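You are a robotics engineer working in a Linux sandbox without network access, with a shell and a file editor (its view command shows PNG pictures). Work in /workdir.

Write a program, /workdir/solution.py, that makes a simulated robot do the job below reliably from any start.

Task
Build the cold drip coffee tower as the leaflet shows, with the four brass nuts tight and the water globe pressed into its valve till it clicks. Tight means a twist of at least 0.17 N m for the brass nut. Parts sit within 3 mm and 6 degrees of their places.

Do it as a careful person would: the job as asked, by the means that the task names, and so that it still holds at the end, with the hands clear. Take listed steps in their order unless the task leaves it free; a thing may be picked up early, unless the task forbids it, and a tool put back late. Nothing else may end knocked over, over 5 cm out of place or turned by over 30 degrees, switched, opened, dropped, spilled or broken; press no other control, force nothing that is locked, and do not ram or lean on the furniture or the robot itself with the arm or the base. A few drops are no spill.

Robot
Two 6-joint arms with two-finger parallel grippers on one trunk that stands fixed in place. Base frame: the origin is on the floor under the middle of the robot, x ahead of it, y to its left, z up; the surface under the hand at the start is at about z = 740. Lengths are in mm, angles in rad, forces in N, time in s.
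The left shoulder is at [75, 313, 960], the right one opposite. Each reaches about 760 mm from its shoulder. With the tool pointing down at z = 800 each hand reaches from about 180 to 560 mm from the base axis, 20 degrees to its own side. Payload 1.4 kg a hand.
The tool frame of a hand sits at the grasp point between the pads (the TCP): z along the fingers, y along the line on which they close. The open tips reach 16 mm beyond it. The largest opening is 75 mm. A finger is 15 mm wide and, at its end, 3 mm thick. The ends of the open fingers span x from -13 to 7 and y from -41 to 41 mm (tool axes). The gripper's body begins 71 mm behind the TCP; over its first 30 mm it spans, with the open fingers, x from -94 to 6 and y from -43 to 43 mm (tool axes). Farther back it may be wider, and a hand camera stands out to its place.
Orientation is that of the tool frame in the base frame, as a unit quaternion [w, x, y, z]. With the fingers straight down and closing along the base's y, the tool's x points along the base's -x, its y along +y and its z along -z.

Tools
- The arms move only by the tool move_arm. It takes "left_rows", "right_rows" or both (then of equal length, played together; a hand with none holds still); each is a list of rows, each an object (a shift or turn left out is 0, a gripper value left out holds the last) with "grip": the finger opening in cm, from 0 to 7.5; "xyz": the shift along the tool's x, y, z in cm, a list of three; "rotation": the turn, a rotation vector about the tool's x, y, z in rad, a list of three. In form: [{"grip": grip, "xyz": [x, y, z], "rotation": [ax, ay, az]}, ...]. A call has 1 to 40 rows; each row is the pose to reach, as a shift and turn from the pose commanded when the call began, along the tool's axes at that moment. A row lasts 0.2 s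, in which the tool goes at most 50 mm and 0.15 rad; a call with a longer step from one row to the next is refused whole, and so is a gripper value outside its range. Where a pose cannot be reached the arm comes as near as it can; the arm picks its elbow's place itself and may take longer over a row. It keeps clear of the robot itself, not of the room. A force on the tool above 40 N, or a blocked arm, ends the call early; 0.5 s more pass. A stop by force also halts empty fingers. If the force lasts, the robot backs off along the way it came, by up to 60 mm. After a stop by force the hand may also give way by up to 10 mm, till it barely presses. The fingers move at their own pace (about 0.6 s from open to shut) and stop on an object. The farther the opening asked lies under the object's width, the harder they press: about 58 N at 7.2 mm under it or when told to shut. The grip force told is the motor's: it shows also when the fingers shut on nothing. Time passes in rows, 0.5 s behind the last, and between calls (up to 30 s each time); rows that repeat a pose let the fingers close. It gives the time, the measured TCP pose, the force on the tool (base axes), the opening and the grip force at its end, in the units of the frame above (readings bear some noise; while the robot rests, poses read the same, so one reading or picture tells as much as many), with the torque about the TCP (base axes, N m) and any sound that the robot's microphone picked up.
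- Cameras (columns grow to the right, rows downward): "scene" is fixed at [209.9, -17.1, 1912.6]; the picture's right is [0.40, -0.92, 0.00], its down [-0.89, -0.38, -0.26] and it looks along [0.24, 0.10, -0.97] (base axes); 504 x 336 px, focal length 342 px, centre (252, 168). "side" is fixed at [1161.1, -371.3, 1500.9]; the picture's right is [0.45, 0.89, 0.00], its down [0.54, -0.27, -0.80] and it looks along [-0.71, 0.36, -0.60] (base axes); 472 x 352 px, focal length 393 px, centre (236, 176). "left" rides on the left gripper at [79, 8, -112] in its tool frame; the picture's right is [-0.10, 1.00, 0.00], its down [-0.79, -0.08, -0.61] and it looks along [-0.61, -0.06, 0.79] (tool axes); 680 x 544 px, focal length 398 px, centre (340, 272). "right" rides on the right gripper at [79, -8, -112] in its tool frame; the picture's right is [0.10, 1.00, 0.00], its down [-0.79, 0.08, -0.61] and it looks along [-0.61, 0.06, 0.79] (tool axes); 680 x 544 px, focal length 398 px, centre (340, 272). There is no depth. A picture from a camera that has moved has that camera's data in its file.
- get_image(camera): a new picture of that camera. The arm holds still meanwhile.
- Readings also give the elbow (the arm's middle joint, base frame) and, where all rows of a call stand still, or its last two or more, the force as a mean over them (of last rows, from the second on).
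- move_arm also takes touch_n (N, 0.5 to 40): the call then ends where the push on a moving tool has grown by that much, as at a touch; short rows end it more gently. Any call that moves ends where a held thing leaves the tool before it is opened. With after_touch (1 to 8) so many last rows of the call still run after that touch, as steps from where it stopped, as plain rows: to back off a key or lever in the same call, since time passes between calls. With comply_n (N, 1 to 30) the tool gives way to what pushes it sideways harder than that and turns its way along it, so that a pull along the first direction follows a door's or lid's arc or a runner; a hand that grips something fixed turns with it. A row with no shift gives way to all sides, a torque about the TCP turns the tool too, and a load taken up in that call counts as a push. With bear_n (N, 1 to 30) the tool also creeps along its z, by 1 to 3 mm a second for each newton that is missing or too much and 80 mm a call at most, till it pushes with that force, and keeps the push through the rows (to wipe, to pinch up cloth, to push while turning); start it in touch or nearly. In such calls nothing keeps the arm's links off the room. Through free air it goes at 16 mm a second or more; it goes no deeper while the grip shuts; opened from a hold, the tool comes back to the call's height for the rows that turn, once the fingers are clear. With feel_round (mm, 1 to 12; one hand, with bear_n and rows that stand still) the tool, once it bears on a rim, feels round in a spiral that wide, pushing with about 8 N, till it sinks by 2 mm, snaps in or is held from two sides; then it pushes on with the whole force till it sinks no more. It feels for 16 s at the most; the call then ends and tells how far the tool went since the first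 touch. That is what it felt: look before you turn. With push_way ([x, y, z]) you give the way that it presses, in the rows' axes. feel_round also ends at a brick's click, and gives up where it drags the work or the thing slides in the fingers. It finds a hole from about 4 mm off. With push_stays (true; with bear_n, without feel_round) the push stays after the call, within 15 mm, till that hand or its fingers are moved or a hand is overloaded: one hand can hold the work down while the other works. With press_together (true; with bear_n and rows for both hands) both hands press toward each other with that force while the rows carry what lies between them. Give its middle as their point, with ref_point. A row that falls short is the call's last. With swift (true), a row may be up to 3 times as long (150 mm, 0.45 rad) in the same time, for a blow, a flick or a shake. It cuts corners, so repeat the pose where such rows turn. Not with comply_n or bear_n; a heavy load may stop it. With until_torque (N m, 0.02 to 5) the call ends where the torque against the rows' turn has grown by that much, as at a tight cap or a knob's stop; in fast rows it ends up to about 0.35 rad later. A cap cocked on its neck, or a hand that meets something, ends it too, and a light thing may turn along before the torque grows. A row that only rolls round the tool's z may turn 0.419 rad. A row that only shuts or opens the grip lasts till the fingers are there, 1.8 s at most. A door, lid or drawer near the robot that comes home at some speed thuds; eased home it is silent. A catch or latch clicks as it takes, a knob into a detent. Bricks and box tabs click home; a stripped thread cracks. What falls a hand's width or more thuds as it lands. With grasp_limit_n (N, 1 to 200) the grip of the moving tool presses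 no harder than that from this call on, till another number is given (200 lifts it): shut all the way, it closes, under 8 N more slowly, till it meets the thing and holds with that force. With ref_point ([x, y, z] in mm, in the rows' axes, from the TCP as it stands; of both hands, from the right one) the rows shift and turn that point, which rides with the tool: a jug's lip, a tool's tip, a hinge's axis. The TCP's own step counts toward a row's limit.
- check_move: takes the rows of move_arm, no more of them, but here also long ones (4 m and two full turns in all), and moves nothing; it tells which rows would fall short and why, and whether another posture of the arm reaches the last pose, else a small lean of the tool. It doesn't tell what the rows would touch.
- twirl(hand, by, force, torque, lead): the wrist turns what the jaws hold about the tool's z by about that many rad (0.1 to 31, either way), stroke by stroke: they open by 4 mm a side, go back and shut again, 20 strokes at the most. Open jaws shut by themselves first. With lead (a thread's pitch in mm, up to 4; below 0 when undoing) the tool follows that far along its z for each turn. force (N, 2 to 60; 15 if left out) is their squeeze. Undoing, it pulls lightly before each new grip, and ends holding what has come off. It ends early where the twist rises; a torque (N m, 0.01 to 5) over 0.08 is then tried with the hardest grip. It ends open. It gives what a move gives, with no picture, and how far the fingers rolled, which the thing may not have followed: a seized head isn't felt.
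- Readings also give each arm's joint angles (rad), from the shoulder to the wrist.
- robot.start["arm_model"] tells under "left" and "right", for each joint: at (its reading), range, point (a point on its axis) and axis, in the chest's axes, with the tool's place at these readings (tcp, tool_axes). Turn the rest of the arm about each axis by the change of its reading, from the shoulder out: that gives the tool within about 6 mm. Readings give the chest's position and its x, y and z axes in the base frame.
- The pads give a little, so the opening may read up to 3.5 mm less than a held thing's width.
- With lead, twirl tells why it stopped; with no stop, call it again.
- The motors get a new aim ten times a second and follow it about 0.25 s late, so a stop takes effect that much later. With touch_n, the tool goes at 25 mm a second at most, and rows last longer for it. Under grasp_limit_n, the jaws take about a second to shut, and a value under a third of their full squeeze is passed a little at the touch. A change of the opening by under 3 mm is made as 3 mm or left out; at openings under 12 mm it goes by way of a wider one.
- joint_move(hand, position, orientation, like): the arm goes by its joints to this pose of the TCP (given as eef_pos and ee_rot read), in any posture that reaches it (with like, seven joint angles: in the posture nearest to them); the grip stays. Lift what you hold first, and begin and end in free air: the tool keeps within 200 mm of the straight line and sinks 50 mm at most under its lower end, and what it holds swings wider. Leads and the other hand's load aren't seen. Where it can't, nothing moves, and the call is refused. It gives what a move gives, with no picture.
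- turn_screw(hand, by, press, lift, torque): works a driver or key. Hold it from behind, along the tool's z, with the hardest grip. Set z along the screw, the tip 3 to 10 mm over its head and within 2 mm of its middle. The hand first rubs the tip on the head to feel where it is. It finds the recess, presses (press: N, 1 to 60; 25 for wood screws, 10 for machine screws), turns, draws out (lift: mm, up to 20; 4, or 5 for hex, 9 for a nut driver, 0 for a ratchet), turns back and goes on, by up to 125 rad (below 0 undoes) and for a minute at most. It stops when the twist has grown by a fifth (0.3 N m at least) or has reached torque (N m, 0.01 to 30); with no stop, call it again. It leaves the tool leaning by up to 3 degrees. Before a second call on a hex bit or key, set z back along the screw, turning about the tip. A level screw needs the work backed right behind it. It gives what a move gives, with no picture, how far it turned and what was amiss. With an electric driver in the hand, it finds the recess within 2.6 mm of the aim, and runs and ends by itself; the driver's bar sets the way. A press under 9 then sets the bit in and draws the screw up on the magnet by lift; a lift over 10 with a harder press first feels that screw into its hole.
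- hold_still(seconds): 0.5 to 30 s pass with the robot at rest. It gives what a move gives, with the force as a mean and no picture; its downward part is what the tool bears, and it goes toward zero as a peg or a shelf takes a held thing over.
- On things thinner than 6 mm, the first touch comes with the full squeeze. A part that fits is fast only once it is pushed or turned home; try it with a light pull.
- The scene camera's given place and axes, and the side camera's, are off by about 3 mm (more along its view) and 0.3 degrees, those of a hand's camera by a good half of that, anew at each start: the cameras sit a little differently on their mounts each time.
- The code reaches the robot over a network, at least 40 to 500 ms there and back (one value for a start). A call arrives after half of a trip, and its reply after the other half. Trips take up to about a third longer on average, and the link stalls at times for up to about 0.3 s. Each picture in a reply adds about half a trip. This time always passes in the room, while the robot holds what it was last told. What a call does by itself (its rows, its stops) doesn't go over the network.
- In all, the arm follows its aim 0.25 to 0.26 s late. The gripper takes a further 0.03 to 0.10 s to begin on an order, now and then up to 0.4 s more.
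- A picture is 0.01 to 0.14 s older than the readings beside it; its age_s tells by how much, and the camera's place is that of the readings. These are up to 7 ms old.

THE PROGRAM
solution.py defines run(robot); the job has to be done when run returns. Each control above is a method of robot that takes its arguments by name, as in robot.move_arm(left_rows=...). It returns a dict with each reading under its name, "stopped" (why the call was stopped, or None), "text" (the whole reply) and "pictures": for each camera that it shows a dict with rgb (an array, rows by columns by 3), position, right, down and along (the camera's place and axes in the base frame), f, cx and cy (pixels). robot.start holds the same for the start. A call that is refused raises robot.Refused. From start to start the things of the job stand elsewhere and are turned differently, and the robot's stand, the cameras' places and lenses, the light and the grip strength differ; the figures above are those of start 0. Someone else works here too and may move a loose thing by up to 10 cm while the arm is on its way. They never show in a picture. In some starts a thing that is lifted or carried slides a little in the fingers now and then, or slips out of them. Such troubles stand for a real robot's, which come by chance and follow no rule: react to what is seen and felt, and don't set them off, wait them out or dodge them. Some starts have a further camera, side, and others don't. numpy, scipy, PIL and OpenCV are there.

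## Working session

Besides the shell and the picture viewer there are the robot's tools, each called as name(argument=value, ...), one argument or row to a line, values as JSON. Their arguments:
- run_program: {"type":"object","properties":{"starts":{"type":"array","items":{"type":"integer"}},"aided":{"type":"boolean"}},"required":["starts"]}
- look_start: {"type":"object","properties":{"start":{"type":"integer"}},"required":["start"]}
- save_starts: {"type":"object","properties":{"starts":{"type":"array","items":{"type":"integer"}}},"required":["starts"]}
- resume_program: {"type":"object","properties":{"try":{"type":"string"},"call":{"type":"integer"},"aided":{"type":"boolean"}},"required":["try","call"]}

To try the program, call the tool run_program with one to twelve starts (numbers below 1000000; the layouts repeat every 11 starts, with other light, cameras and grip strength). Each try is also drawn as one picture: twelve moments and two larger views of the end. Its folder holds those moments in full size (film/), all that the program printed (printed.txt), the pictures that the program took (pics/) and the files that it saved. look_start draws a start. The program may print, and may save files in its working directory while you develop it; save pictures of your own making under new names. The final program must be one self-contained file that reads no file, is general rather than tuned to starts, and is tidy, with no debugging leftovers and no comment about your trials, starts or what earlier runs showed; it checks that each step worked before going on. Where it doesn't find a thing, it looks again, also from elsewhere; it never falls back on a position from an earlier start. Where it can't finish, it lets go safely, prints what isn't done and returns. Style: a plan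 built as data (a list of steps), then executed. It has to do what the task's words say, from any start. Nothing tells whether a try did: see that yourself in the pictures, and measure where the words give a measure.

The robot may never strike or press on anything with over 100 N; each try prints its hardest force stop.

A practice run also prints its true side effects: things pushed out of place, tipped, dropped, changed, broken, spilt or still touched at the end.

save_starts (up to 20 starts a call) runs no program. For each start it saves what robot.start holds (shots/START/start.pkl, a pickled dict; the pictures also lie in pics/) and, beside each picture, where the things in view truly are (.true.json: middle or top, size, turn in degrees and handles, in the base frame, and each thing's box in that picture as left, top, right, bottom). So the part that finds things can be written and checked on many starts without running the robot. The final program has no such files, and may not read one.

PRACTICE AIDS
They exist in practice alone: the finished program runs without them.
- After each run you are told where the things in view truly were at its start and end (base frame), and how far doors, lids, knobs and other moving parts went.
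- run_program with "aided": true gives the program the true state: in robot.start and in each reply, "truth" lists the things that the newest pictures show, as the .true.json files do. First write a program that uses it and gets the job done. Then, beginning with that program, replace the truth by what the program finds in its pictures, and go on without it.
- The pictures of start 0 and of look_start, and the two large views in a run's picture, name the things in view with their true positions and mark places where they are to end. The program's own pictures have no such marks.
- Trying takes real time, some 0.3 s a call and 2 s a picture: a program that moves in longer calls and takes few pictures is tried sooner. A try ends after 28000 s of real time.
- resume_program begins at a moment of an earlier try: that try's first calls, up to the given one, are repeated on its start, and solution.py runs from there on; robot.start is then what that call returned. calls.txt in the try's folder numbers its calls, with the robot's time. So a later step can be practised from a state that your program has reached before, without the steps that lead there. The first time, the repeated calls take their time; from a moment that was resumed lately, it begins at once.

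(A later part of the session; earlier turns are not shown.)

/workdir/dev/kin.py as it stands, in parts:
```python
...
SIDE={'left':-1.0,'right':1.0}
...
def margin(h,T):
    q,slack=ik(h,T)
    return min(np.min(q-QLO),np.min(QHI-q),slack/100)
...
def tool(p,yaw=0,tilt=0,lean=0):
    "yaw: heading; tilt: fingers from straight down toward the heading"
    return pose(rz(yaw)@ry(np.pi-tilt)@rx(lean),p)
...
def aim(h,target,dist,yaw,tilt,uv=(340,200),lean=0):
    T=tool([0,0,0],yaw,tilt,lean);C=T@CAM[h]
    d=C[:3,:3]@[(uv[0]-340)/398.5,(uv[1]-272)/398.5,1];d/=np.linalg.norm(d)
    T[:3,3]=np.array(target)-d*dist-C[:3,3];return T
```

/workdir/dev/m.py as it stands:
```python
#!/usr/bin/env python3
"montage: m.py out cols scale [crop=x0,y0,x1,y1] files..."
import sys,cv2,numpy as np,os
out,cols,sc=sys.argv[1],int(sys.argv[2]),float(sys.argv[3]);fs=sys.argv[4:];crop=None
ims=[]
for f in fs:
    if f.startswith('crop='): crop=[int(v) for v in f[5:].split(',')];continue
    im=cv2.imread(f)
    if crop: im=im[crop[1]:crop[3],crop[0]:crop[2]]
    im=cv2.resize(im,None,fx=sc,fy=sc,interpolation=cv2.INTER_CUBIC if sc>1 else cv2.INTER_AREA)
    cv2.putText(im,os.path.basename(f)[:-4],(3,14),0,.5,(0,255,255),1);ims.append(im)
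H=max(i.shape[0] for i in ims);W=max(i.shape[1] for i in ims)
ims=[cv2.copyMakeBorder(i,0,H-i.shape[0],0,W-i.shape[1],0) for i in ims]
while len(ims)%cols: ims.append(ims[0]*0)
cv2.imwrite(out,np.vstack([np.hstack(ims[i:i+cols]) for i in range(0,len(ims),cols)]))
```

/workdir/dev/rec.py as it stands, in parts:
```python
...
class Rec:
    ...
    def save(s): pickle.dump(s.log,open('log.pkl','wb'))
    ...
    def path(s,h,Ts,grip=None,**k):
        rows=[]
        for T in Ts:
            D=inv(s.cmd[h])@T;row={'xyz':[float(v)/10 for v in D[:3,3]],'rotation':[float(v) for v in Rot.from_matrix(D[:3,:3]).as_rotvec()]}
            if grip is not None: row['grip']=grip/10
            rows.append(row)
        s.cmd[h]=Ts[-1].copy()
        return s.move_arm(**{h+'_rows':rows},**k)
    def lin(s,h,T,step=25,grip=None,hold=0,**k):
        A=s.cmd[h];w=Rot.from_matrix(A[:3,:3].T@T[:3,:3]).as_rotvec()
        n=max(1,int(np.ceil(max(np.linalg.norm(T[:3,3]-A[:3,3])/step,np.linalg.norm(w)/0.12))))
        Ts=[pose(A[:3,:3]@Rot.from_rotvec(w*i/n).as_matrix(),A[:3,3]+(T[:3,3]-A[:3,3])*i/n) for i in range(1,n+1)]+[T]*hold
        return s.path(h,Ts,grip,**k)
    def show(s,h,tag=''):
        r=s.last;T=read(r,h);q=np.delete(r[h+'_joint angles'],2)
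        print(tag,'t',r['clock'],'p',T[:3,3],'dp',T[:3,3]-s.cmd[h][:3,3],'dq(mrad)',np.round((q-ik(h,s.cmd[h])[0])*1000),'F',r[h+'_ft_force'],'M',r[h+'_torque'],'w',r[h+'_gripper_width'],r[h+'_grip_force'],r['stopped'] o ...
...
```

```bash
cd /workdir; head -52 runs/005_start0/printed.txt | cut -c1-150 | sed 's/M \[.*//' ; ls runs/005_start0/pics | wc -l
```

```text
 t 4.1 p [ 476.6   84.5 1001.1] dp [-3.4  4.5  1.1] dq(mrad) [ -9. -15.  11.  10.  -8.   2.] F [-7.9, 5.6, -3.3] 
 t 5.5 p [481.4  80.6 907.2] dp [1.4 0.6 7.2] dq(mrad) [ -5. -12.  -7.   8.  -8.   4.] F [1.2, -1.2, 2.3] 
2.6617140769958496 [] idth: 75.1
right_grip_force: 0.0
right_joint angles: [-0.45, 0.098, 0.0, 1.805, 1.241, 1.588, -0.445]
right_elbow: [100.9, -320.1, 1223.0]
left joints allow a turn about the tool's z of: [2.094, -1.92]
chest position: [-0.0, 0.1, 960.1]
chest axes: [[1.0, 0.0, 0.0], [0.0, 1.0, 0.0], [0.0, 0.0, 1.0]]
still t 7.0 p [481.4  80.4 907.1] dp [1.4 0.4 7.1] dq(mrad) [ -5. -12.  -7.   6.  -8.   4.] F [1.3, 0.0, 2.7] 
still t 12.6 p [481.3  80.  906.7] dp [1.3 0.  6.7] dq(mrad) [ -4. -12.  -5.   6.  -8.   4.] F [-1.1, 0.9, 1.4] 
ax0 1 t 13.4 p [481.3  80.1 906.2] dp [0.3 0.1 6.2] dq(mrad) [ -4. -15.   0.   5.  -7.   5.] F [-0.2, 0.6, 2.0] 
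ax0 2 t 14.2 p [481.1  81.  904.4] dp [-0.9  1.   4.4] dq(mrad) [ -3. -14.   5.   3.  -6.   4.] F [-2.5, 1.8, 0.9] 
ax0 3 t 14.9 p [481.6  81.8 903.4] dp [-1.4  1.8  3.4] dq(mrad) [ -6. -14.   8.   2.  -6.   5.] F [-7.7, 3.3, -1.7] 
ax0 4 t 15.7 p [481.7  81.8 901.1] dp [-2.3  1.8  1.1] dq(mrad) [ -4. -11.  13.   0.  -5.   6.] F [-8.3, 3.9, -2.1] 
ax0 6 t 16.4 p [483.3  80.  901.2] dp [-2.7  0.   1.2] dq(mrad) [ -0. -11.  12.  -3.  -4.   7.] F [-8.8, 4.2, -1.5] 
ax0 8 t 17.2 p [486.   80.5 901.7] dp [-2.   0.5  1.7] dq(mrad) [  0. -12.  15.  -6.  -3.   7.] F [-4.0, 2.2, -0.1] 
ax0 12 t 18.0 p [490.   79.  903.5] dp [-2.  -1.   3.5] dq(mrad) [  2. -17.  14.  -8.   2.   6.] F [-3.4, 1.7, 1.6] 
ax0 8 t 18.8 p [489.5  78.6 903.6] dp [ 1.5 -1.4  3.6] dq(mrad) [ 0. -4. -5. -2. -3.  3.] F [3.0, -2.5, 1.0] 
ax0 6 t 19.5 p [487.8  79.2 901.3] dp [ 1.8 -0.8  1.3] dq(mrad) [-2.  2. -8.  1. -4.  1.] F [1.9, -0.2, 1.2] 
ax0 4 t 20.3 p [485.6  79.5 899. ] dp [ 1.6 -0.5 -1. ] dq(mrad) [ -2.   9. -10.   4.  -3.  -1.] F [3.2, -2.0, 0.6] 
ax0 2 t 21.0 p [482.4  80.9 895.5] dp [ 0.4  0.9 -4.5] dq(mrad) [-3. 14. -7.  5. -4. -3.] F [3.9, -2.1, -0.3] 
ax0 0 t 21.8 p [480.7  81.6 894.3] dp [ 0.7  1.6 -5.7] dq(mrad) [-5. 17. -9.  8. -6. -5.] F [5.1, -2.2, -0.3] 
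ax0 -2 t 22.6 p [478.9  82.  895. ] dp [ 0.9  2.  -5. ] dq(mrad) [ -6.  16. -11.   9.  -5.  -4.] F [5.2, -2.6, -0.4] 
ax0 -4 t 23.3 p [476.7  81.8 895.3] dp [ 0.7  1.8 -4.7] dq(mrad) [ -4.  15. -11.  10.  -5.  -6.] F [4.6, -1.4, 0.7] 
ax0 -8 t 24.1 p [472.3  81.3 894.6] dp [ 0.3  1.3 -5.4] dq(mrad) [ -4.  18. -11.  11.  -4.  -5.] F [8.2, -5.0, -0.2] 
ax0 -12 t 24.9 p [468.8  82.4 894.6] dp [ 0.8  2.4 -5.4] dq(mrad) [-7. 15. -8.  7. -5. -7.] F [4.9, -2.6, -0.4] 
ax0 0 t 25.6 p [480.   78.9 905.7] dp [ 0.  -1.1  5.7] dq(mrad) [  2. -12.   2.  -1.   1.   2.] F [-7.3, 3.5, -0.9] 
ax1 1 t 26.4 p [480.1  79.  905.9] dp [ 0.1 -2.   5.9] dq(mrad) [  4. -13.  -0.   0.   2.   4.] F [-2.1, 0.5, 1.2] 
ax1 2 t 27.2 p [480.6  80.1 905.6] dp [ 0.6 -1.9  5.6] dq(mrad) [  4. -11.  -3.   1.   4.   5.] F [-3.9, 1.7, -1.4] 
ax1 3 t 27.9 p [480.7  80.3 905.6] dp [ 0.7 -2.7  5.6] dq(mrad) [ 4. -9. -5.  2.  5.  7.] F [-0.7, 0.4, 1.1] 
ax1 4 t 28.7 p [481.   81.  905.8] dp [ 1.  -3.   5.8] dq(mrad) [ 5. -7. -8.  1.  4.  6.] F [1.6, -1.8, 1.6] 
ax1 6 t 29.4 p [481.1  82.6 905. ] dp [ 1.1 -3.4  5. ] dq(mrad) [  8.  -4. -11.   5.   6.   8.] F [1.3, -1.7, 0.7] 
ax1 8 t 30.2 p [480.7  86.  902.7] dp [ 0.7 -2.   2.7] dq(mrad) [ 5. -1. -9.  4.  7.  7.] F [-0.9, 0.1, 0.6] 
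ax1 12 t 31.0 p [480.5  90.5 900.5] dp [ 0.5 -1.5  0.5] dq(mrad) [  5.   6. -11.   8.   7.   7.] F [3.7, -3.3, 0.6] 
ax1 8 t 31.7 p [479.4  88.7 900.3] dp [-0.6  0.7  0.3] dq(mrad) [-1. -1. -1.  4.  4.  2.] F [1.3, 0.2, 0.6] 
ax1 6 t 32.5 p [479.3  88.2 900.3] dp [-0.7  2.2  0.3] dq(mrad) [-3. -4.  4.  3.  1. -2.] F [-3.0, 2.1, -2.2] 
ax1 4 t 33.3 p [479.   87.8 900.1] dp [-1.   3.8  0.1] dq(mrad) [-5. -7.  9.  1.  1. -5.] F [-1.8, 1.7, -0.4] 
ax1 2 t 34.0 p [478.8  84.9 901. ] dp [-1.2  2.9  1. ] dq(mrad) [-5. -9. 11. -1. -1. -4.] F [-4.6, 3.2, -1.4] 
ax1 0 t 34.8 p [479.2  82.9 901.9] dp [-0.8  2.9  1.9] dq(mrad) [ -5. -11.  11.  -3.  -4.  -6.] F [-4.4, 3.1, -3.2] 
ax1 -2 t 35.6 p [478.2  81.  901.6] dp [-1.8  3.   1.6] dq(mrad) [ -4. -15.  17.  -5.  -5.  -6.] F [-4.1, 3.0, 0.0] 
ax1 -4 t 36.3 p [479.7  78.3 902.9] dp [-0.3  2.3  2.9] dq(mrad) [ -5. -12.  11.  -7.  -5.  -6.] F [-2.1, 2.2, 0.4] 
ax1 -8 t 37.1 p [479.6  74.1 902.2] dp [-0.4  2.1  2.2] dq(mrad) [ -5. -13.  13.  -9.  -5.  -5.] F [-3.9, 4.0, -0.6] 
ax1 -12 t 37.9 p [480.6  70.2 902.9] dp [0.6 2.2 2.9] dq(mrad) [ -6. -13.  12.  -9.  -4.  -5.] F [-4.9, 3.5, -0.8] 
ax1 0 t 38.6 p [480.5  75.6 900.5] dp [ 0.5 -4.4  0.5] dq(mrad) [  9.   7. -12.   3.   4.   6.] F [2.4, -2.9, 1.0] 
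ax2 1 t 39.4 p [480.5  75.8 900.3] dp [ 0.5 -4.2 -0.7] dq(mrad) [ 9. 10. -9. -0.  6.  6.] F [2.9, -3.2, 0.2] 
ax2 2 t 40.1 p [480.5  75.9 900.4] dp [ 0.5 -4.1 -1.6] dq(mrad) [ 9.  9. -5. -4.  6.  6.] F [2.9, -3.1, 0.6] 
ax2 3 t 40.9 p [481.2  77.3 900.2] dp [ 1.2 -2.7 -2.8] dq(mrad) [ 5. 10. -2. -8.  4.  6.] F [1.4, -2.0, -0.8] 
ax2 4 t 41.7 p [480.7  77.5 900. ] dp [ 0.7 -2.5 -4. ] dq(mrad) [  5.  11.  -1. -10.   6.   6.] F [0.5, -1.0, -0.7] 
ax2 6 t 42.5 p [479.7  78.  899.8] dp [-0.3 -2.  -6.2] dq(mrad) [  5.  13.   4. -12.   6.   6.] F [0.8, -1.2, -1.6] 
ax2 8 t 43.2 p [478.5  78.9 899.3] dp [-1.5 -1.1 -8.7] dq(mrad) [  5.  15.   9. -12.   6.   6.] F [0.2, -0.4, -2.6] 
ax2 12 t 44.0 p [477.4  79.6 902. ] dp [ -2.6  -0.4 -10. ] dq(mrad) [ 5. 17.  8. -7.  4.  6.] F [-3.2, 0.3, -3.3] 
8
```

```bash
cd /workdir; cat > solution.py <<'EOF'
import sys,os,time,pickle
sys.path.insert(0,'/workdir/dev')
from rec import *
def run(robot):
    t0=time.time();print('begin',t0%10000)
    R=Rec(robot)
    tr={}
    for t in robot.start['truth']: tr.setdefault(t['name'],[]).append(t)
    def go(h,T):
        A=R.cmd[h].copy();zs=1000
        if A[2,3]<zs-10: A[2,3]=zs;R.lin(h,A,step=45)
        B=T.copy();B[2,3]=max(B[2,3],zs)
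        if margin(h,B)<0: B[:2,3]-=80*T[:2,2]/np.linalg.norm(T[:2,2])
        R.lin(h,B,step=45);R.lin(h,T,step=45,hold=1)
    def look(h,tg,dist,uv=(340,130),dyaw=0,t0=0):
        for tilt in np.arange(t0,1.4,.1):
            yaw=np.arctan2(tg[1]+300*SIDE[h],tg[0]-60)+dyaw
            T=aim(h,tg,dist,yaw,tilt,uv)
            if margin(h,T)>.1: break
        else: return
        go(h,T);R.get_image(camera=h);R.show(h,f'{tg} {tilt:.1f}')
    c=lambda n,i=0:np.array(tr[n][i]['centre'])
    R.lin('left',tool([250,450,1000],0,0.2),step=45)
    h='right';b=c('stone tower base')
    look(h,b,270);look(h,b,260,dyaw=.6,t0=.3);look(h,b,260,dyaw=-.6,t0=.3)
    look(h,b+[-130,0,0],250)
    for n in('glass grounds cup','brass drip valve'):
        look(h,c(n),240,(340,100))
    look(h,2*c('brass drip valve')-c('glass grounds cup')+[0,0,50],240,(340,100))
    look(h,c('globe lid'),190,t0=.3)
    look(h,c('amber carafe'),220,t0=.3)
    go(h,tool([250,-450,1000],0,0.2))
    h='left'
    look(h,b,280);look(h,b,280,dyaw=-.5,t0=.3)
    for i in(0,1): look(h,c('tower shelf',i),290,(340,100))
    p=np.mean([t['centre'] for t in tr['dark pillar']],0)
    look(h,p+[20,0,50],220,t0=0);look(h,p+[0,0,50],220,t0=.6)
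    go(h,tool([250,450,1000],0,0.2))
    R.save();print('end',time.time()%10000)
EOF
```

```text
(no output)
```

run_program(
  starts=[0,3,4,6],
  aided=true,
)

```text
start 0: the program ran to its end; ended at 73 s after 66 calls; force stops 0; side effects: none; picture: runs/006_start0/film.png
truly, at the start (base frame, mm): stone tower base middle [507.0, 21.0, 754.0], turned -82.0 degrees; amber carafe middle [440.0, -147.0, 785.0], turned -102.0 degrees; dark pillar middle [390.0, 399.0, 825.0], turned -94.0 degrees; pale pillar middle [440.0, 396.0, 825.0], turned -94.0 degrees; dark pillar middle [386.0, 349.0, 825.0], turned -94.0 degrees; pale pillar middle [436.0, 346.0, 825.0], turned -94.0 degrees; dark pillar middle [383.0, 300.0, 825.0], turned -94.0 degrees; pale pillar middle [433.0, 296.0, 825.0], turned -94.0 degrees; dark pillar middle [379.0, 250.0, 825.0], turned -94.0 degrees; pale pillar middle [429.0, 246.0, 825.0], turned -94.0 degrees; tower shelf middle [635.0, 226.0, 746.0], turned -2.0 degrees; tower shelf middle [584.0, 385.0, 746.0], turned -7.0 degrees; glass grounds cup middle [659.0, -15.0, 796.0], turned -68.0 degrees; white filter disc middle [544.0, -144.0, 778.0], turned -71.0 degrees; brass drip valve middle [691.0, -90.0, 777.0], turned -68.0 degrees; globe lid middle [520.0, -346.0, 756.0], turned -79.0 degrees
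truly, at the end (base frame, mm): stone tower base middle [507.0, 21.0, 754.0], turned -82.0 degrees; amber carafe middle [440.0, -147.0, 785.0], turned -102.0 degrees; dark pillar middle [390.0, 399.0, 825.0], turned -94.0 degrees; pale pillar middle [440.0, 396.0, 825.0], turned -94.0 degrees; dark pillar middle [386.0, 349.0, 825.0], turned -94.0 degrees; pale pillar middle [436.0, 346.0, 825.0], turned -94.0 degrees; dark pillar middle [383.0, 300.0, 825.0], turned -94.0 degrees; pale pillar middle [433.0, 296.0, 825.0], turned -94.0 degrees; dark pillar middle [379.0, 250.0, 825.0], turned -94.0 degrees; pale pillar middle [429.0, 246.0, 825.0], turned -94.0 degrees; tower shelf middle [635.0, 226.0, 746.0], turned -2.0 degrees; tower shelf middle [584.0, 385.0, 746.0], turned -7.0 degrees; glass grounds cup middle [659.0, -15.0, 796.0], turned -68.0 degrees; white filter disc middle [544.0, -144.0, 778.0], turned -71.0 degrees; brass drip valve middle [691.0, -90.0, 777.0], turned -68.0 degrees; globe lid middle [520.0, -346.0, 756.0], turned -79.0 degrees
 -27.035] dq(mrad) [  -2.  -30.  166. -134.  -11.   -3.] F [-6.8, -5.0, -0.6] M [0.01, 0.05, 0.04] w 75.1 0.0 
[507.  21. 754.] 0.3 t 15.6 p [458.1  21.8 812.3] dp [ -7.575   1.969 -70.335] dq(mrad) [  13.  -16.  309. -297.   10.   18.] F [-5.9, -5.2, 0.1] M [-0.04, -0.02, -0.09] w 75.1 0.1 
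[377.  21. 754.] 0.0 t 20.4 p [376.3  21.1 811. ] dp [ -1.782  -1.101 -68.602] dq(mrad) [   2.   -6.  286. -288.    7.   16.] F [-6.9, -7.3, 0.4] M [-0.08, -0.02, -0.1] w 75.1 0.0 
[659. -15. 796.] 0.7 t 25.0 p [597.1 -40.5 814.3] dp [ -4.594  -0.277 -86.501] dq(mrad) [   4.   57.  249. -312.    7.    2.] F [-7.3, -3.1, 0.5] M [-0.04, -0.02, -0.01] w 75.1 0.1 
[691. -90. 777.] 0.7 t 29.0 p [ 626.8 -107.1  794.4] dp [ -4.236   0.912 -87.401] dq(mrad) [   3.   80.  213. -306.    3.    2.] F [-7.1, -2.5, 0.1] M [-0.03, -0.01, -0.03] w 75.1 0.1 
[ 723. -165.  808.] 0.7 t 32.9 p [ 659.8 -173.6  827.2] dp [ -1.506   2.08  -85.601] dq(mrad) [   4.   11.  333. -366.    1.    2.] F [-9.2, -2.8, -0.3] M [0.0, -0.06, -0.01] w 75.1 0.2 
[ 520. -346.  756.] 0.3 t 37.1 p [ 523.2 -342.8  756.3] dp [  3.988   1.232 -71.181] dq(mrad) [   3.  125.   89. -235.    2.    6.] F [-7.6, 1.3, 11.1] M [-0.39, 0.01, -0.03] w 74.9 0.0 
[ 440. -147.  785.] 0.3 t 41.5 p [ 426.7 -148.6  803.2] dp [  4.02    4.32  -77.775] dq(mrad) [   8.  126.  157. -316.    2.    1.] F [-0.5, 0.9, 6.2] M [-0.04, 0.0, 0.04] w 75.1 0.1 
[507.  21. 754.] 0.2 t 49.7 p [471.6  44.1 905.3] dp [-3.649  1.993  1.776] dq(mrad) [  1. -17.  25.  -2.  -1.   2.] F [-6.5, 3.3, -0.9] M [0.06, 0.05, 0.04] w 75.1 0.0 
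[507.  21. 754.] 0.3 t 53.6 p [481.9  68.9 849.7] dp [ -0.125   1.313 -49.272] dq(mrad) [  -4.   11.  178. -199.   -5.   -3.] F [-8.5, 5.1, -1.0] M [0.0, -0.06, -0.03] w 75.1 0.0 
[635. 226. 746.] 0.4 t 58.5 p [571.9 231.7 854. ] dp [ -4.494  -1.473 -50.42 ] dq(mrad) [   0.    2.  198. -196.  -11.   -6.] F [-7.1, 0.4, -0.9] M [-0.02, 0.07, -0.07] w 75.1 0.0 
[584. 385. 746.] 0.3 t 62.5 p [539.7 375.7 859. ] dp [ -1.981  -2.064 -50.523] dq(mrad) [   3.    6.  189. -197.   -2.    4.] F [-7.5, -1.0, -0.4] M [0.02, 0.04, -0.01] w 75.1 0.0 
[404.5 324.5 875. ] 0.0 t 66.5 p [411.9 326.3 918.1] dp [ -3.549   1.792 -53.99 ] dq(mrad) [  -6.  -19.  239. -231.   -2.   -2.] F [-6.7, 0.0, -1.6] M [-0.01, -0.03, 0.01] w 75.1 0.1 
[384.5 324.5 875. ] 0.6 t 70.1 p [340.4 320.5 909.5] dp [  1.519   0.215 -51.799] dq(mrad) [  -1.   47.  183. -238.    0.    2.] F [0.2, -1.0, 2.1] M [-0.01, 0.02, 0.02] w 75.1 0.0 
end 226.39745688438416

start 3: the program ran to its end; ended at 74 s after 66 calls; force stops 0; side effects: none; picture: runs/006_start3/film.png
truly, at the start (base frame, mm): stone tower base middle [563.0, 30.0, 754.0], turned -116.0 degrees; amber carafe middle [432.0, -150.0, 785.0], turned -93.0 degrees; dark pillar middle [362.0, 344.0, 825.0], turned -80.0 degrees; pale pillar middle [411.0, 352.0, 825.0], turned -80.0 degrees; dark pillar middle [370.0, 294.0, 825.0], turned -80.0 degrees; pale pillar middle [420.0, 303.0, 825.0], turned -80.0 degrees; dark pillar middle [379.0, 245.0, 825.0], turned -80.0 degrees; pale pillar middle [428.0, 253.0, 825.0], turned -80.0 degrees; dark pillar middle [387.0, 196.0, 825.0], turned -80.0 degrees; pale pillar middle [436.0, 204.0, 825.0], turned -80.0 degrees; tower shelf middle [605.0, 223.0, 746.0], turned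 1.0 degrees; tower shelf middle [625.0, 371.0, 746.0], turned 4.0 degrees; glass grounds cup middle [541.0, -195.0, 796.0], turned -84.0 degrees; white filter disc middle [445.0, -264.0, 778.0], turned -100.0 degrees; brass drip valve middle [549.0, -276.0, 777.0], turned -84.0 degrees; globe lid middle [445.0, -361.0, 756.0], turned -84.0 degrees
truly, at the end (base frame, mm): stone tower base middle [515.0, 59.0, 754.0], turned -117.0 degrees; amber carafe middle [432.0, -150.0, 785.0], turned -93.0 degrees; dark pillar middle [362.0, 344.0, 825.0], turned -80.0 degrees; pale pillar middle [411.0, 352.0, 825.0], turned -80.0 degrees; dark pillar middle [370.0, 294.0, 825.0], turned -80.0 degrees; pale pillar middle [420.0, 303.0, 825.0], turned -80.0 degrees; dark pillar middle [379.0, 245.0, 825.0], turned -80.0 degrees; pale pillar middle [428.0, 253.0, 825.0], turned -80.0 degrees; dark pillar middle [387.0, 196.0, 825.0], turned -80.0 degrees; pale pillar middle [436.0, 204.0, 825.0], turned -80.0 degrees; tower shelf middle [605.0, 223.0, 746.0], turned 1.0 degrees; tower shelf middle [625.0, 371.0, 746.0], turned 4.0 degrees; glass grounds cup middle [541.0, -195.0, 796.0], turned -84.0 degrees; white filter disc middle [445.0, -264.0, 778.0], turned -100.0 degrees; brass drip valve middle [549.0, -276.0, 777.0], turned -84.0 degrees; globe lid middle [445.0, -361.0, 756.0], turned -84.0 degrees
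857] dq(mrad) [  -6.   16.  173. -187.   -4.   -6.] F [-6.0, -3.4, 0.2] M [0.02, 0.03, 0.05] w 75.0 0.0 
[563.  30. 754.] 0.5 t 16.3 p [492.2  29.4 822.7] dp [ -4.735  -1.653 -49.157] dq(mrad) [   5.   11.  175. -179.   10.    7.] F [-6.1, -4.2, 1.0] M [-0.03, 0.06, -0.03] w 75.0 0.1 
[433.  30. 754.] 0.2 t 21.2 p [413.1  11.2 829. ] dp [ -2.348  -3.37  -48.42 ] dq(mrad) [  -0.   15.  167. -181.    5.    7.] F [-5.8, -4.7, 0.1] M [-0.03, 0.01, -0.05] w 75.0 0.1 
[ 541. -195.  796.] 0.2 t 25.8 p [ 534.4 -195.4  865.9] dp [ -1.636  -1.204 -52.076] dq(mrad) [  -1.  -41.  282. -242.    6.    1.] F [-8.7, -2.0, -1.7] M [-0.02, -0.02, -0.02] w 75.0 0.0 
[ 549. -276.  777.] 0.2 t 29.4 p [ 540.2 -274.6  848.9] dp [ -4.037  -0.213 -50.076] dq(mrad) [   1.  -13.  221. -206.    4.   -2.] F [-8.1, 0.0, -1.1] M [-0.02, 0.04, -0.01] w 75.0 0.1 
[ 557. -357.  808.] 0.3 t 33.3 p [ 537.  -352.2  877.8] dp [ -3.488   1.049 -51.1  ] dq(mrad) [   4.   -7.  213. -200.    4.   -1.] F [-6.9, 1.0, -1.4] M [0.0, 0.05, 0.03] w 75.0 0.0 
[ 445. -361.  756.] 0.3 t 37.1 p [ 449.7 -360.1  776.8] dp [  5.374  -1.11  -50.681] dq(mrad) [   0.  117.   52. -183.    2.   -3.] F [-0.6, 0.5, 2.1] M [-0.04, 0.07, 0.01] w 75.0 0.1 
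[ 432. -150.  785.] 0.3 t 41.5 p [ 416.2 -152.6  832.5] dp [  1.517   3.329 -48.475] dq(mrad) [   7.   73.  107. -194.    1.    7.] F [1.1, -0.6, 1.8] M [0.01, 0.04, 0.07] w 75.0 0.1 
[563.  30. 754.] 0.3 t 49.8 p [515.1  57.8 908.6] dp [-1.854  1.842  9.628] dq(mrad) [ -5. -37.  33.  -8. -11.  -7.] F [-7.8, 5.1, -1.5] M [-0.06, 0.0, -0.03] w 75.0 0.1 
[563.  30. 754.] 0.4 t 53.9 p [525.9  87.3 839.4] dp [ -1.371   0.544 -53.572] dq(mrad) [  -2.   19.  183. -204.   -6.   -6.] F [-10.3, 4.9, -1.4] M [-0.01, 0.03, -0.05] w 75.0 0.1 
[605. 223. 746.] 0.3 t 58.7 p [558.2 227.7 856. ] dp [ -4.24   -0.943 -53.523] dq(mrad) [  -0.  -22.  252. -228.   -9.   -3.] F [-7.3, -0.6, -0.5] M [-0.01, 0.0, -0.04] w 75.0 0.0 
[625. 371. 746.] 0.4 t 62.8 p [563.3 364.4 847.6] dp [ -3.164   1.125 -56.82 ] dq(mrad) [  -3.   22.  189. -212.   -2.   -3.] F [-7.1, -1.7, -0.6] M [0.0, 0.0, -0.01] w 75.0 0.0 
[394.5  269.75 875.  ] 0.0 t 66.6 p [406.8 269.2 912.5] dp [  1.492   1.199 -59.59 ] dq(mrad) [  -5.   22.  206. -222.   -2.   -7.] F [4.0, 0.3, 0.9] M [0.01, 0.05, -0.09] w 75.0 0.0 
[374.5  269.75 875.  ] 0.6 t 70.3 p [328.6 273.9 904.7] dp [ -0.23    0.53  -56.599] dq(mrad) [  -7.   44.  205. -257.   -9.   -6.] F [0.5, 0.5, 2.9] M [0.05, 0.06, -0.05] w 75.0 0.1 
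end 217.98168420791626

start 4: the program ran to its end; ended at 89 s after 65 calls; force stops 0; side effects: none; picture: runs/006_start4/film.png
truly, at the start (base frame, mm): stone tower base middle [522.0, 19.0, 754.0], turned -106.0 degrees; amber carafe middle [388.0, -139.0, 785.0], turned -95.0 degrees; dark pillar middle [397.0, 405.0, 825.0], turned -96.0 degrees; pale pillar middle [447.0, 400.0, 825.0], turned -96.0 degrees; dark pillar middle [392.0, 355.0, 825.0], turned -96.0 degrees; pale pillar middle [442.0, 350.0, 825.0], turned -96.0 degrees; dark pillar middle [387.0, 305.0, 825.0], turned -96.0 degrees; pale pillar middle [437.0, 300.0, 825.0], turned -96.0 degrees; dark pillar middle [382.0, 255.0, 825.0], turned -96.0 degrees; pale pillar middle [432.0, 251.0, 825.0], turned -96.0 degrees; tower shelf middle [598.0, 202.0, 746.0], turned 0.0 degrees; tower shelf middle [589.0, 396.0, 746.0], turned -2.0 degrees; glass grounds cup middle [545.0, -156.0, 796.0], turned -91.0 degrees; white filter disc middle [393.0, -250.0, 778.0], turned -81.0 degrees; brass drip valve middle [544.0, -238.0, 777.0], turned -91.0 degrees; globe lid middle [407.0, -337.0, 756.0], turned -69.0 degrees
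truly, at the end (base frame, mm): stone tower base middle [522.0, 19.0, 754.0], turned -106.0 degrees; amber carafe middle [388.0, -139.0, 785.0], turned -95.0 degrees; dark pillar middle [397.0, 405.0, 825.0], turned -96.0 degrees; pale pillar middle [447.0, 400.0, 825.0], turned -96.0 degrees; dark pillar middle [392.0, 355.0, 825.0], turned -96.0 degrees; pale pillar middle [442.0, 350.0, 825.0], turned -96.0 degrees; dark pillar middle [387.0, 305.0, 825.0], turned -96.0 degrees; pale pillar middle [437.0, 300.0, 825.0], turned -96.0 degrees; dark pillar middle [382.0, 255.0, 825.0], turned -96.0 degrees; pale pillar middle [432.0, 251.0, 825.0], turned -96.0 degrees; tower shelf middle [598.0, 202.0, 746.0], turned 0.0 degrees; tower shelf middle [589.0, 396.0, 746.0], turned -2.0 degrees; glass grounds cup middle [545.0, -156.0, 796.0], turned -91.0 degrees; white filter disc middle [393.0, -250.0, 778.0], turned -81.0 degrees; brass drip valve middle [544.0, -238.0, 777.0], turned -91.0 degrees; globe lid middle [407.0, -337.0, 756.0], turned -69.0 degrees
-53.265] dq(mrad) [  -4.   19.  181. -201.   -7.   -2.] F [-0.5, -0.6, 0.0] M [-0.04, 0.13, 0.05] w 75.0 0.0 
[522.  19. 754.] 0.4 t 17.9 p [465.3  17.9 824.6] dp [ -2.725  -0.64  -53.265] dq(mrad) [   3.   21.  176. -197.    6.    8.] F [-4.4, -5.4, 0.3] M [-0.06, 0.02, -0.04] w 75.0 0.0 
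[392.  19. 754.] 0.1 t 23.7 p [383.8   8.2 826.8] dp [ -0.266  -3.279 -52.336] dq(mrad) [  -3.   23.  170. -194.    5.    7.] F [-4.9, -5.6, 0.2] M [-0.02, -0.06, -0.07] w 75.0 0.1 
[ 545. -156.  796.] 0.3 t 28.9 p [ 526.4 -161.1  862.1] dp [ -1.939  -2.077 -54.8  ] dq(mrad) [   1.    2.  213. -215.    9.    3.] F [-7.7, -1.1, -0.4] M [-0.05, 0.01, -0.02] w 75.0 0.1 
[ 544. -238.  777.] 0.2 t 33.7 p [ 533.8 -238.   842. ] dp [ -5.325  -1.235 -56.976] dq(mrad) [   2.  -17.  256. -239.    6.   -1.] F [-11.2, -1.5, -1.2] M [-0.07, 0.02, -0.02] w 75.0 0.1 
[ 543. -320.  808.] 0.2 t 38.4 p [ 537.9 -318.   876.4] dp [ -0.502  -0.037 -53.576] dq(mrad) [   3.  -49.  303. -265.    8.    1.] F [-7.8, 0.4, -1.5] M [-0.04, -0.06, -0.03] w 75.0 0.1 
[ 407. -337.  756.] 0.3 t 43.3 p [ 409.4 -335.3  774.7] dp [  3.176  -0.273 -52.781] dq(mrad) [   3.  135.   65. -209.    6.   -2.] F [0.6, -0.8, 2.7] M [-0.03, 0.05, 0.0] w 75.0 0.0 
[ 388. -139.  785.] 0.3 t 48.6 p [ 372.9 -144.5  828. ] dp [  1.738   1.677 -52.975] dq(mrad) [  -0.   90.  117. -223.   -3.    7.] F [1.1, 0.6, 2.5] M [0.02, 0.04, -0.05] w 75.0 0.2 
[522.  19. 754.] 0.3 t 58.3 p [475.2  48.9 901.9] dp [-2.217  1.503  2.928] dq(mrad) [ -3. -18.  20.  -5.  -6.  -3.] F [-11.0, 7.1, -3.2] M [-0.07, 0.05, 0.0] w 75.0 0.2 
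[522.  19. 754.] 0.3 t 63.5 p [493.7  67.9 895.1] dp [-2.789  2.605 -3.872] dq(mrad) [ -6. -25.  58. -34. -10.  -6.] F [-12.4, 6.4, -2.6] M [-0.04, -0.01, -0.06] w 75.0 0.0 
[598. 202. 746.] 0.3 t 69.4 p [550.9 207.9 883.6] dp [ -4.798  -1.433 -25.923] dq(mrad) [   2.  -36.  168. -134.   -7.   -6.] F [-7.8, 1.1, -1.2] M [-0.02, 0.0, -0.06] w 75.0 0.1 
[589. 396. 746.] 0.3 t 74.7 p [543.  387.9 884.4] dp [ -3.824  -0.074 -25.123] dq(mrad) [  -1.  -25.  144. -124.   -0.    1.] F [-10.2, -2.0, -2.1] M [0.01, 0.01, 0.03] w 75.0 0.1 
[409.5 330.  875. ] 0.0 t 79.7 p [418.1 332.9 944.5] dp [ -2.347   2.732 -27.59 ] dq(mrad) [  -7.  -33.  157. -141.    0.   -9.] F [-6.2, 0.2, -3.5] M [0.02, -0.06, -0.01] w 75.0 0.1 
[389.5 330.  875. ] 0.6 t 84.2 p [343.1 326.2 937.1] dp [ -0.851   1.119 -24.199] dq(mrad) [  -7.    4.   99. -113.   -6.  -10.] F [-0.2, -0.3, 1.9] M [0.0, 0.06, 0.03] w 75.0 0.0 
end 249.13316321372986

start 6: the program ran to its end; ended at 101 s after 66 calls; force stops 0; side effects: none; picture: runs/006_start6/film.png
truly, at the start (base frame, mm): stone tower base middle [494.0, 19.0, 754.0], turned -83.0 degrees; amber carafe middle [404.0, -143.0, 785.0], turned -79.0 degrees; dark pillar middle [331.0, 345.0, 825.0], turned -86.0 degrees; pale pillar middle [380.0, 348.0, 825.0], turned -86.0 degrees; dark pillar middle [334.0, 295.0, 825.0], turned -86.0 degrees; pale pillar middle [384.0, 298.0, 825.0], turned -86.0 degrees; dark pillar middle [338.0, 245.0, 825.0], turned -86.0 degrees; pale pillar middle [388.0, 249.0, 825.0], turned -86.0 degrees; dark pillar middle [342.0, 195.0, 825.0], turned -86.0 degrees; pale pillar middle [392.0, 199.0, 825.0], turned -86.0 degrees; tower shelf middle [562.0, 205.0, 746.0], turned 6.0 degrees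; tower shelf middle [522.0, 362.0, 746.0], turned -5.0 degrees; glass grounds cup middle [600.0, -169.0, 796.0], turned -60.0 degrees; white filter disc middle [480.0, -245.0, 778.0], turned -89.0 degrees; brass drip valve middle [640.0, -240.0, 777.0], turned -60.0 degrees; globe lid middle [488.0, -374.0, 756.0], turned -122.0 degrees
truly, at the end (base frame, mm): stone tower base middle [494.0, 19.0, 754.0], turned -83.0 degrees; amber carafe middle [404.0, -143.0, 785.0], turned -79.0 degrees; dark pillar middle [331.0, 345.0, 825.0], turned -86.0 degrees; pale pillar middle [380.0, 348.0, 825.0], turned -86.0 degrees; dark pillar middle [334.0, 295.0, 825.0], turned -86.0 degrees; pale pillar middle [384.0, 298.0, 825.0], turned -86.0 degrees; dark pillar middle [338.0, 245.0, 825.0], turned -86.0 degrees; pale pillar middle [388.0, 249.0, 825.0], turned -86.0 degrees; dark pillar middle [342.0, 195.0, 825.0], turned -86.0 degrees; pale pillar middle [392.0, 199.0, 825.0], turned -86.0 degrees; tower shelf middle [562.0, 205.0, 746.0], turned 6.0 degrees; tower shelf middle [522.0, 362.0, 746.0], turned -5.0 degrees; glass grounds cup middle [600.0, -169.0, 796.0], turned -60.0 degrees; white filter disc middle [480.0, -245.0, 778.0], turned -89.0 degrees; brass drip valve middle [640.0, -240.0, 777.0], turned -60.0 degrees; globe lid middle [488.0, -374.0, 756.0], turned -122.0 degrees
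35] dq(mrad) [ -5. -10.  77. -62.  -4.  -8.] F [-6.1, -4.6, -0.2] M [0.02, 0.06, 0.05] w 74.9 0.1 
[494.  19. 754.] 0.3 t 21.5 p [449.   15.2 836.2] dp [ -3.69   -2.174 -46.435] dq(mrad) [   3.   -5.  196. -190.    6.    6.] F [-6.7, -4.0, -1.2] M [-0.11, 0.02, -0.07] w 74.9 0.1 
[364.  19. 754.] 0.0 t 28.0 p [362.2  16.3 833.9] dp [ -2.861  -3.92  -45.702] dq(mrad) [   2.  -14.  205. -195.    9.    7.] F [-5.3, -5.1, -1.1] M [-0.06, -0.01, -0.08] w 74.9 0.1 
[ 600. -169.  796.] 0.4 t 34.0 p [ 565.8 -177.4  842.1] dp [ -5.759  -3.399 -72.515] dq(mrad) [  -5.   -8.  302. -289.    1.    4.] F [-7.7, -1.4, -0.6] M [-0.09, 0.09, -0.08] w 74.9 0.1 
[ 640. -240.  777.] 0.5 t 39.3 p [ 592.  -243.8  818.7] dp [ -7.51   -1.466 -73.446] dq(mrad) [  -2.   33.  240. -271.    0.    2.] F [-7.1, -1.0, 0.8] M [-0.02, 0.07, -0.05] w 74.9 0.0 
[ 680. -311.  808.] 0.6 t 44.6 p [ 619.6 -312.6  844.6] dp [ -8.632  -4.363 -73.926] dq(mrad) [  -9.   12.  270. -273.   -4.   -3.] F [-6.9, -0.4, 0.1] M [-0.03, 0.12, -0.07] w 74.9 0.1 
[ 488. -374.  756.] 0.3 t 50.5 p [ 490.8 -373.6  759.8] dp [  3.446  -1.62  -67.681] dq(mrad) [  -4.  128.   86. -234.   -5.   -2.] F [0.7, 0.3, 1.4] M [0.01, 0.03, 0.0] w 74.9 0.1 
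[ 404. -143.  785.] 0.3 t 56.8 p [ 388.5 -148.8  811.9] dp [  1.534   0.9   -69.075] dq(mrad) [  -2.  117.  151. -289.   -6.   -6.] F [0.7, 0.2, 2.4] M [-0.01, 0.04, 0.03] w 74.9 0.0 
[494.  19. 754.] 0.2 t 67.4 p [462.5  43.8 905.3] dp [-0.104  3.169  1.776] dq(mrad) [ -7. -21.  31. -18.  -4. -10.] F [-8.5, 6.4, -4.0] M [-0.02, -0.06, -0.06] w 74.9 0.2 
[494.  19. 754.] 0.3 t 73.2 p [465.4  66.4 860.9] dp [ -4.402   0.405 -38.072] dq(mrad) [   2.    5.  142. -147.   -4.    0.] F [-5.0, 3.1, -1.3] M [-0.04, 0.05, -0.11] w 74.9 0.0 
[562. 205. 746.] 0.2 t 79.7 p [530.7 210.4 871.3] dp [ -5.3     0.852 -41.692] dq(mrad) [  -1.  -42.  242. -196.   -7.  -10.] F [-12.8, 2.5, -3.4] M [-0.02, -0.11, -0.05] w 74.9 0.0 
[522. 362. 746.] 0.1 t 85.5 p [508.3 360.  868.7] dp [ -4.245  -0.362 -46.092] dq(mrad) [  -1.  -51.  274. -237.   -5.   -1.] F [-8.6, -1.2, -1.4] M [0.02, -0.05, 0.02] w 74.9 0.1 
[356.25 270.   875.  ] 0.0 t 90.6 p [367.5 269.2 926.8] dp [  0.461   1.065 -45.29 ] dq(mrad) [  -5.    9.  167. -184.   -5.   -2.] F [5.8, -1.0, 2.2] M [0.01, 0.05, 0.01] w 74.9 0.1 
[336.25 270.   875.  ] 0.6 t 95.8 p [286.6 275.8 917.7] dp [ -4.028   1.619 -43.599] dq(mrad) [  -7.  -15.  186. -182.   -0.   -1.] F [-0.4, 1.2, 1.6] M [0.0, 0.05, 0.01] w 74.9 0.0 
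end 272.22041058540344
```

```bash
cd /workdir; head -3 runs/006_start*/printed.txt | cut -c1-200; dev/m.py v/a.png 3 .75 $(ls runs/006_start3/pics/0*_right.png | tail -9)
```

```text
==> runs/006_start0/printed.txt <==
begin 16.75942325592041
[507.  21. 754.] 0.3 t 5.7 p [463.6  -8.2 893.1] dp [-5.445 -1.294  2.3  ] dq(mrad) [  1. -26.  41. -11.  -6.   3.] F [-7.2, -5.3, -1.3] M [0.01, 0.04, 0.02] w 75.1 0.0 
[507.  21. 754.] 0.3 t 10.1 p [489.6 -18.8 855.6] dp [ -3.515  -0.86  -27.035] dq(mrad) [  -2.  -30.  166. -134.  -11.   -3.] F [-6.8, -5.0, -0.6] M [0.01, 0.05, 0.04] w 75.1 0.0 

==> runs/006_start3/printed.txt <==
begin 12.039977312088013
[563.  30. 754.] 0.4 t 6.3 p [509.8  -8.9 888.9] dp [-2.881 -5.256  3.487] dq(mrad) [ -2. -20.  20.   9.  11.   4.] F [-6.7, -4.4, -1.5] M [-0.03, 0.0, -0.03] w 75.0 0.1 
[563.  30. 754.] 0.5 t 10.7 p [535.6 -35.  820. ] dp [ -2.48   -3.807 -51.857] dq(mrad) [  -6.   16.  173. -187.   -4.   -6.] F [-6.0, -3.4, 0.2] M [0.02, 0.03, 0.05] w 75.0 0.0 

==> runs/006_start4/printed.txt <==
begin 15.536836862564087
[522.  19. 754.] 0.3 t 6.0 p [481.   -8.6 894. ] dp [-2.536 -0.4    3.2  ] dq(mrad) [  6. -15.  16.  -1.  11.   6.] F [-6.8, -4.7, -1.8] M [-0.01, -0.01, -0.04] w 75.0 0.1 
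[522.  19. 754.] 0.4 t 11.3 p [500.3 -33.5 824.6] dp [ -2.57   -2.027 -53.265] dq(mrad) [  -4.   19.  181. -201.   -7.   -2.] F [-0.5, -0.6, 0.0] M [-0.04, 0.13, 0.05] w 75.0 0.0 

==> runs/006_start6/printed.txt <==
begin 9.691615343093872
[494.  19. 754.] 0.3 t 8.3 p [451.  -10.8 893.4] dp [-5.356 -1.475  2.6  ] dq(mrad) [  2. -15.  16.   9.  -3.   4.] F [-6.5, -3.3, -1.3] M [-0.04, 0.09, -0.01] w 74.9 0.0 
[494.  19. 754.] 0.3 t 14.4 p [479.2 -23.4 868.1] dp [ -1.347  -3.309 -14.535] dq(mrad) [ -5. -10.  77. -62.  -4.  -8.] F [-6.1, -4.6, -0.2] M [0.02, 0.06, 0.05] w 74.9 0.1 
```

View /workdir/v/a.png

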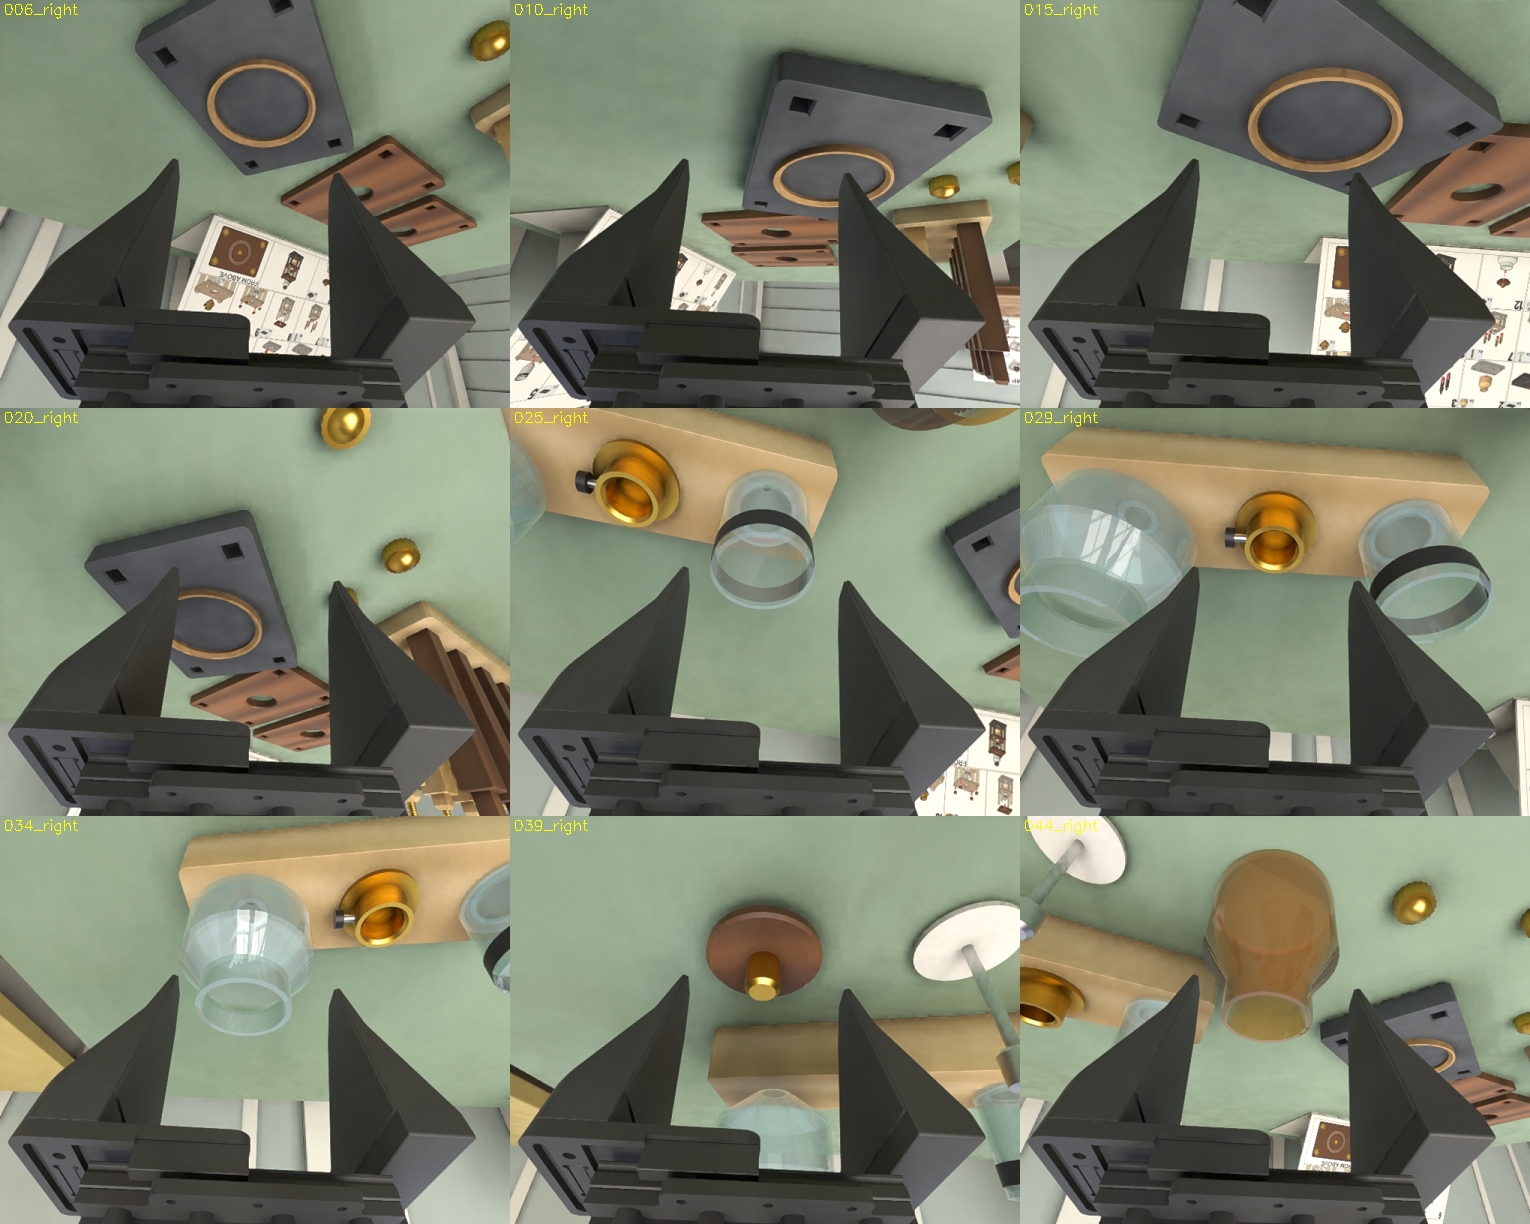

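```bash
cd /workdir; dev/m.py v/a.png 2 1.1 crop=0,0,680,400 $(ls runs/006_start3/pics/0*_left.png | tail -6)
```

```text
(no output)
```

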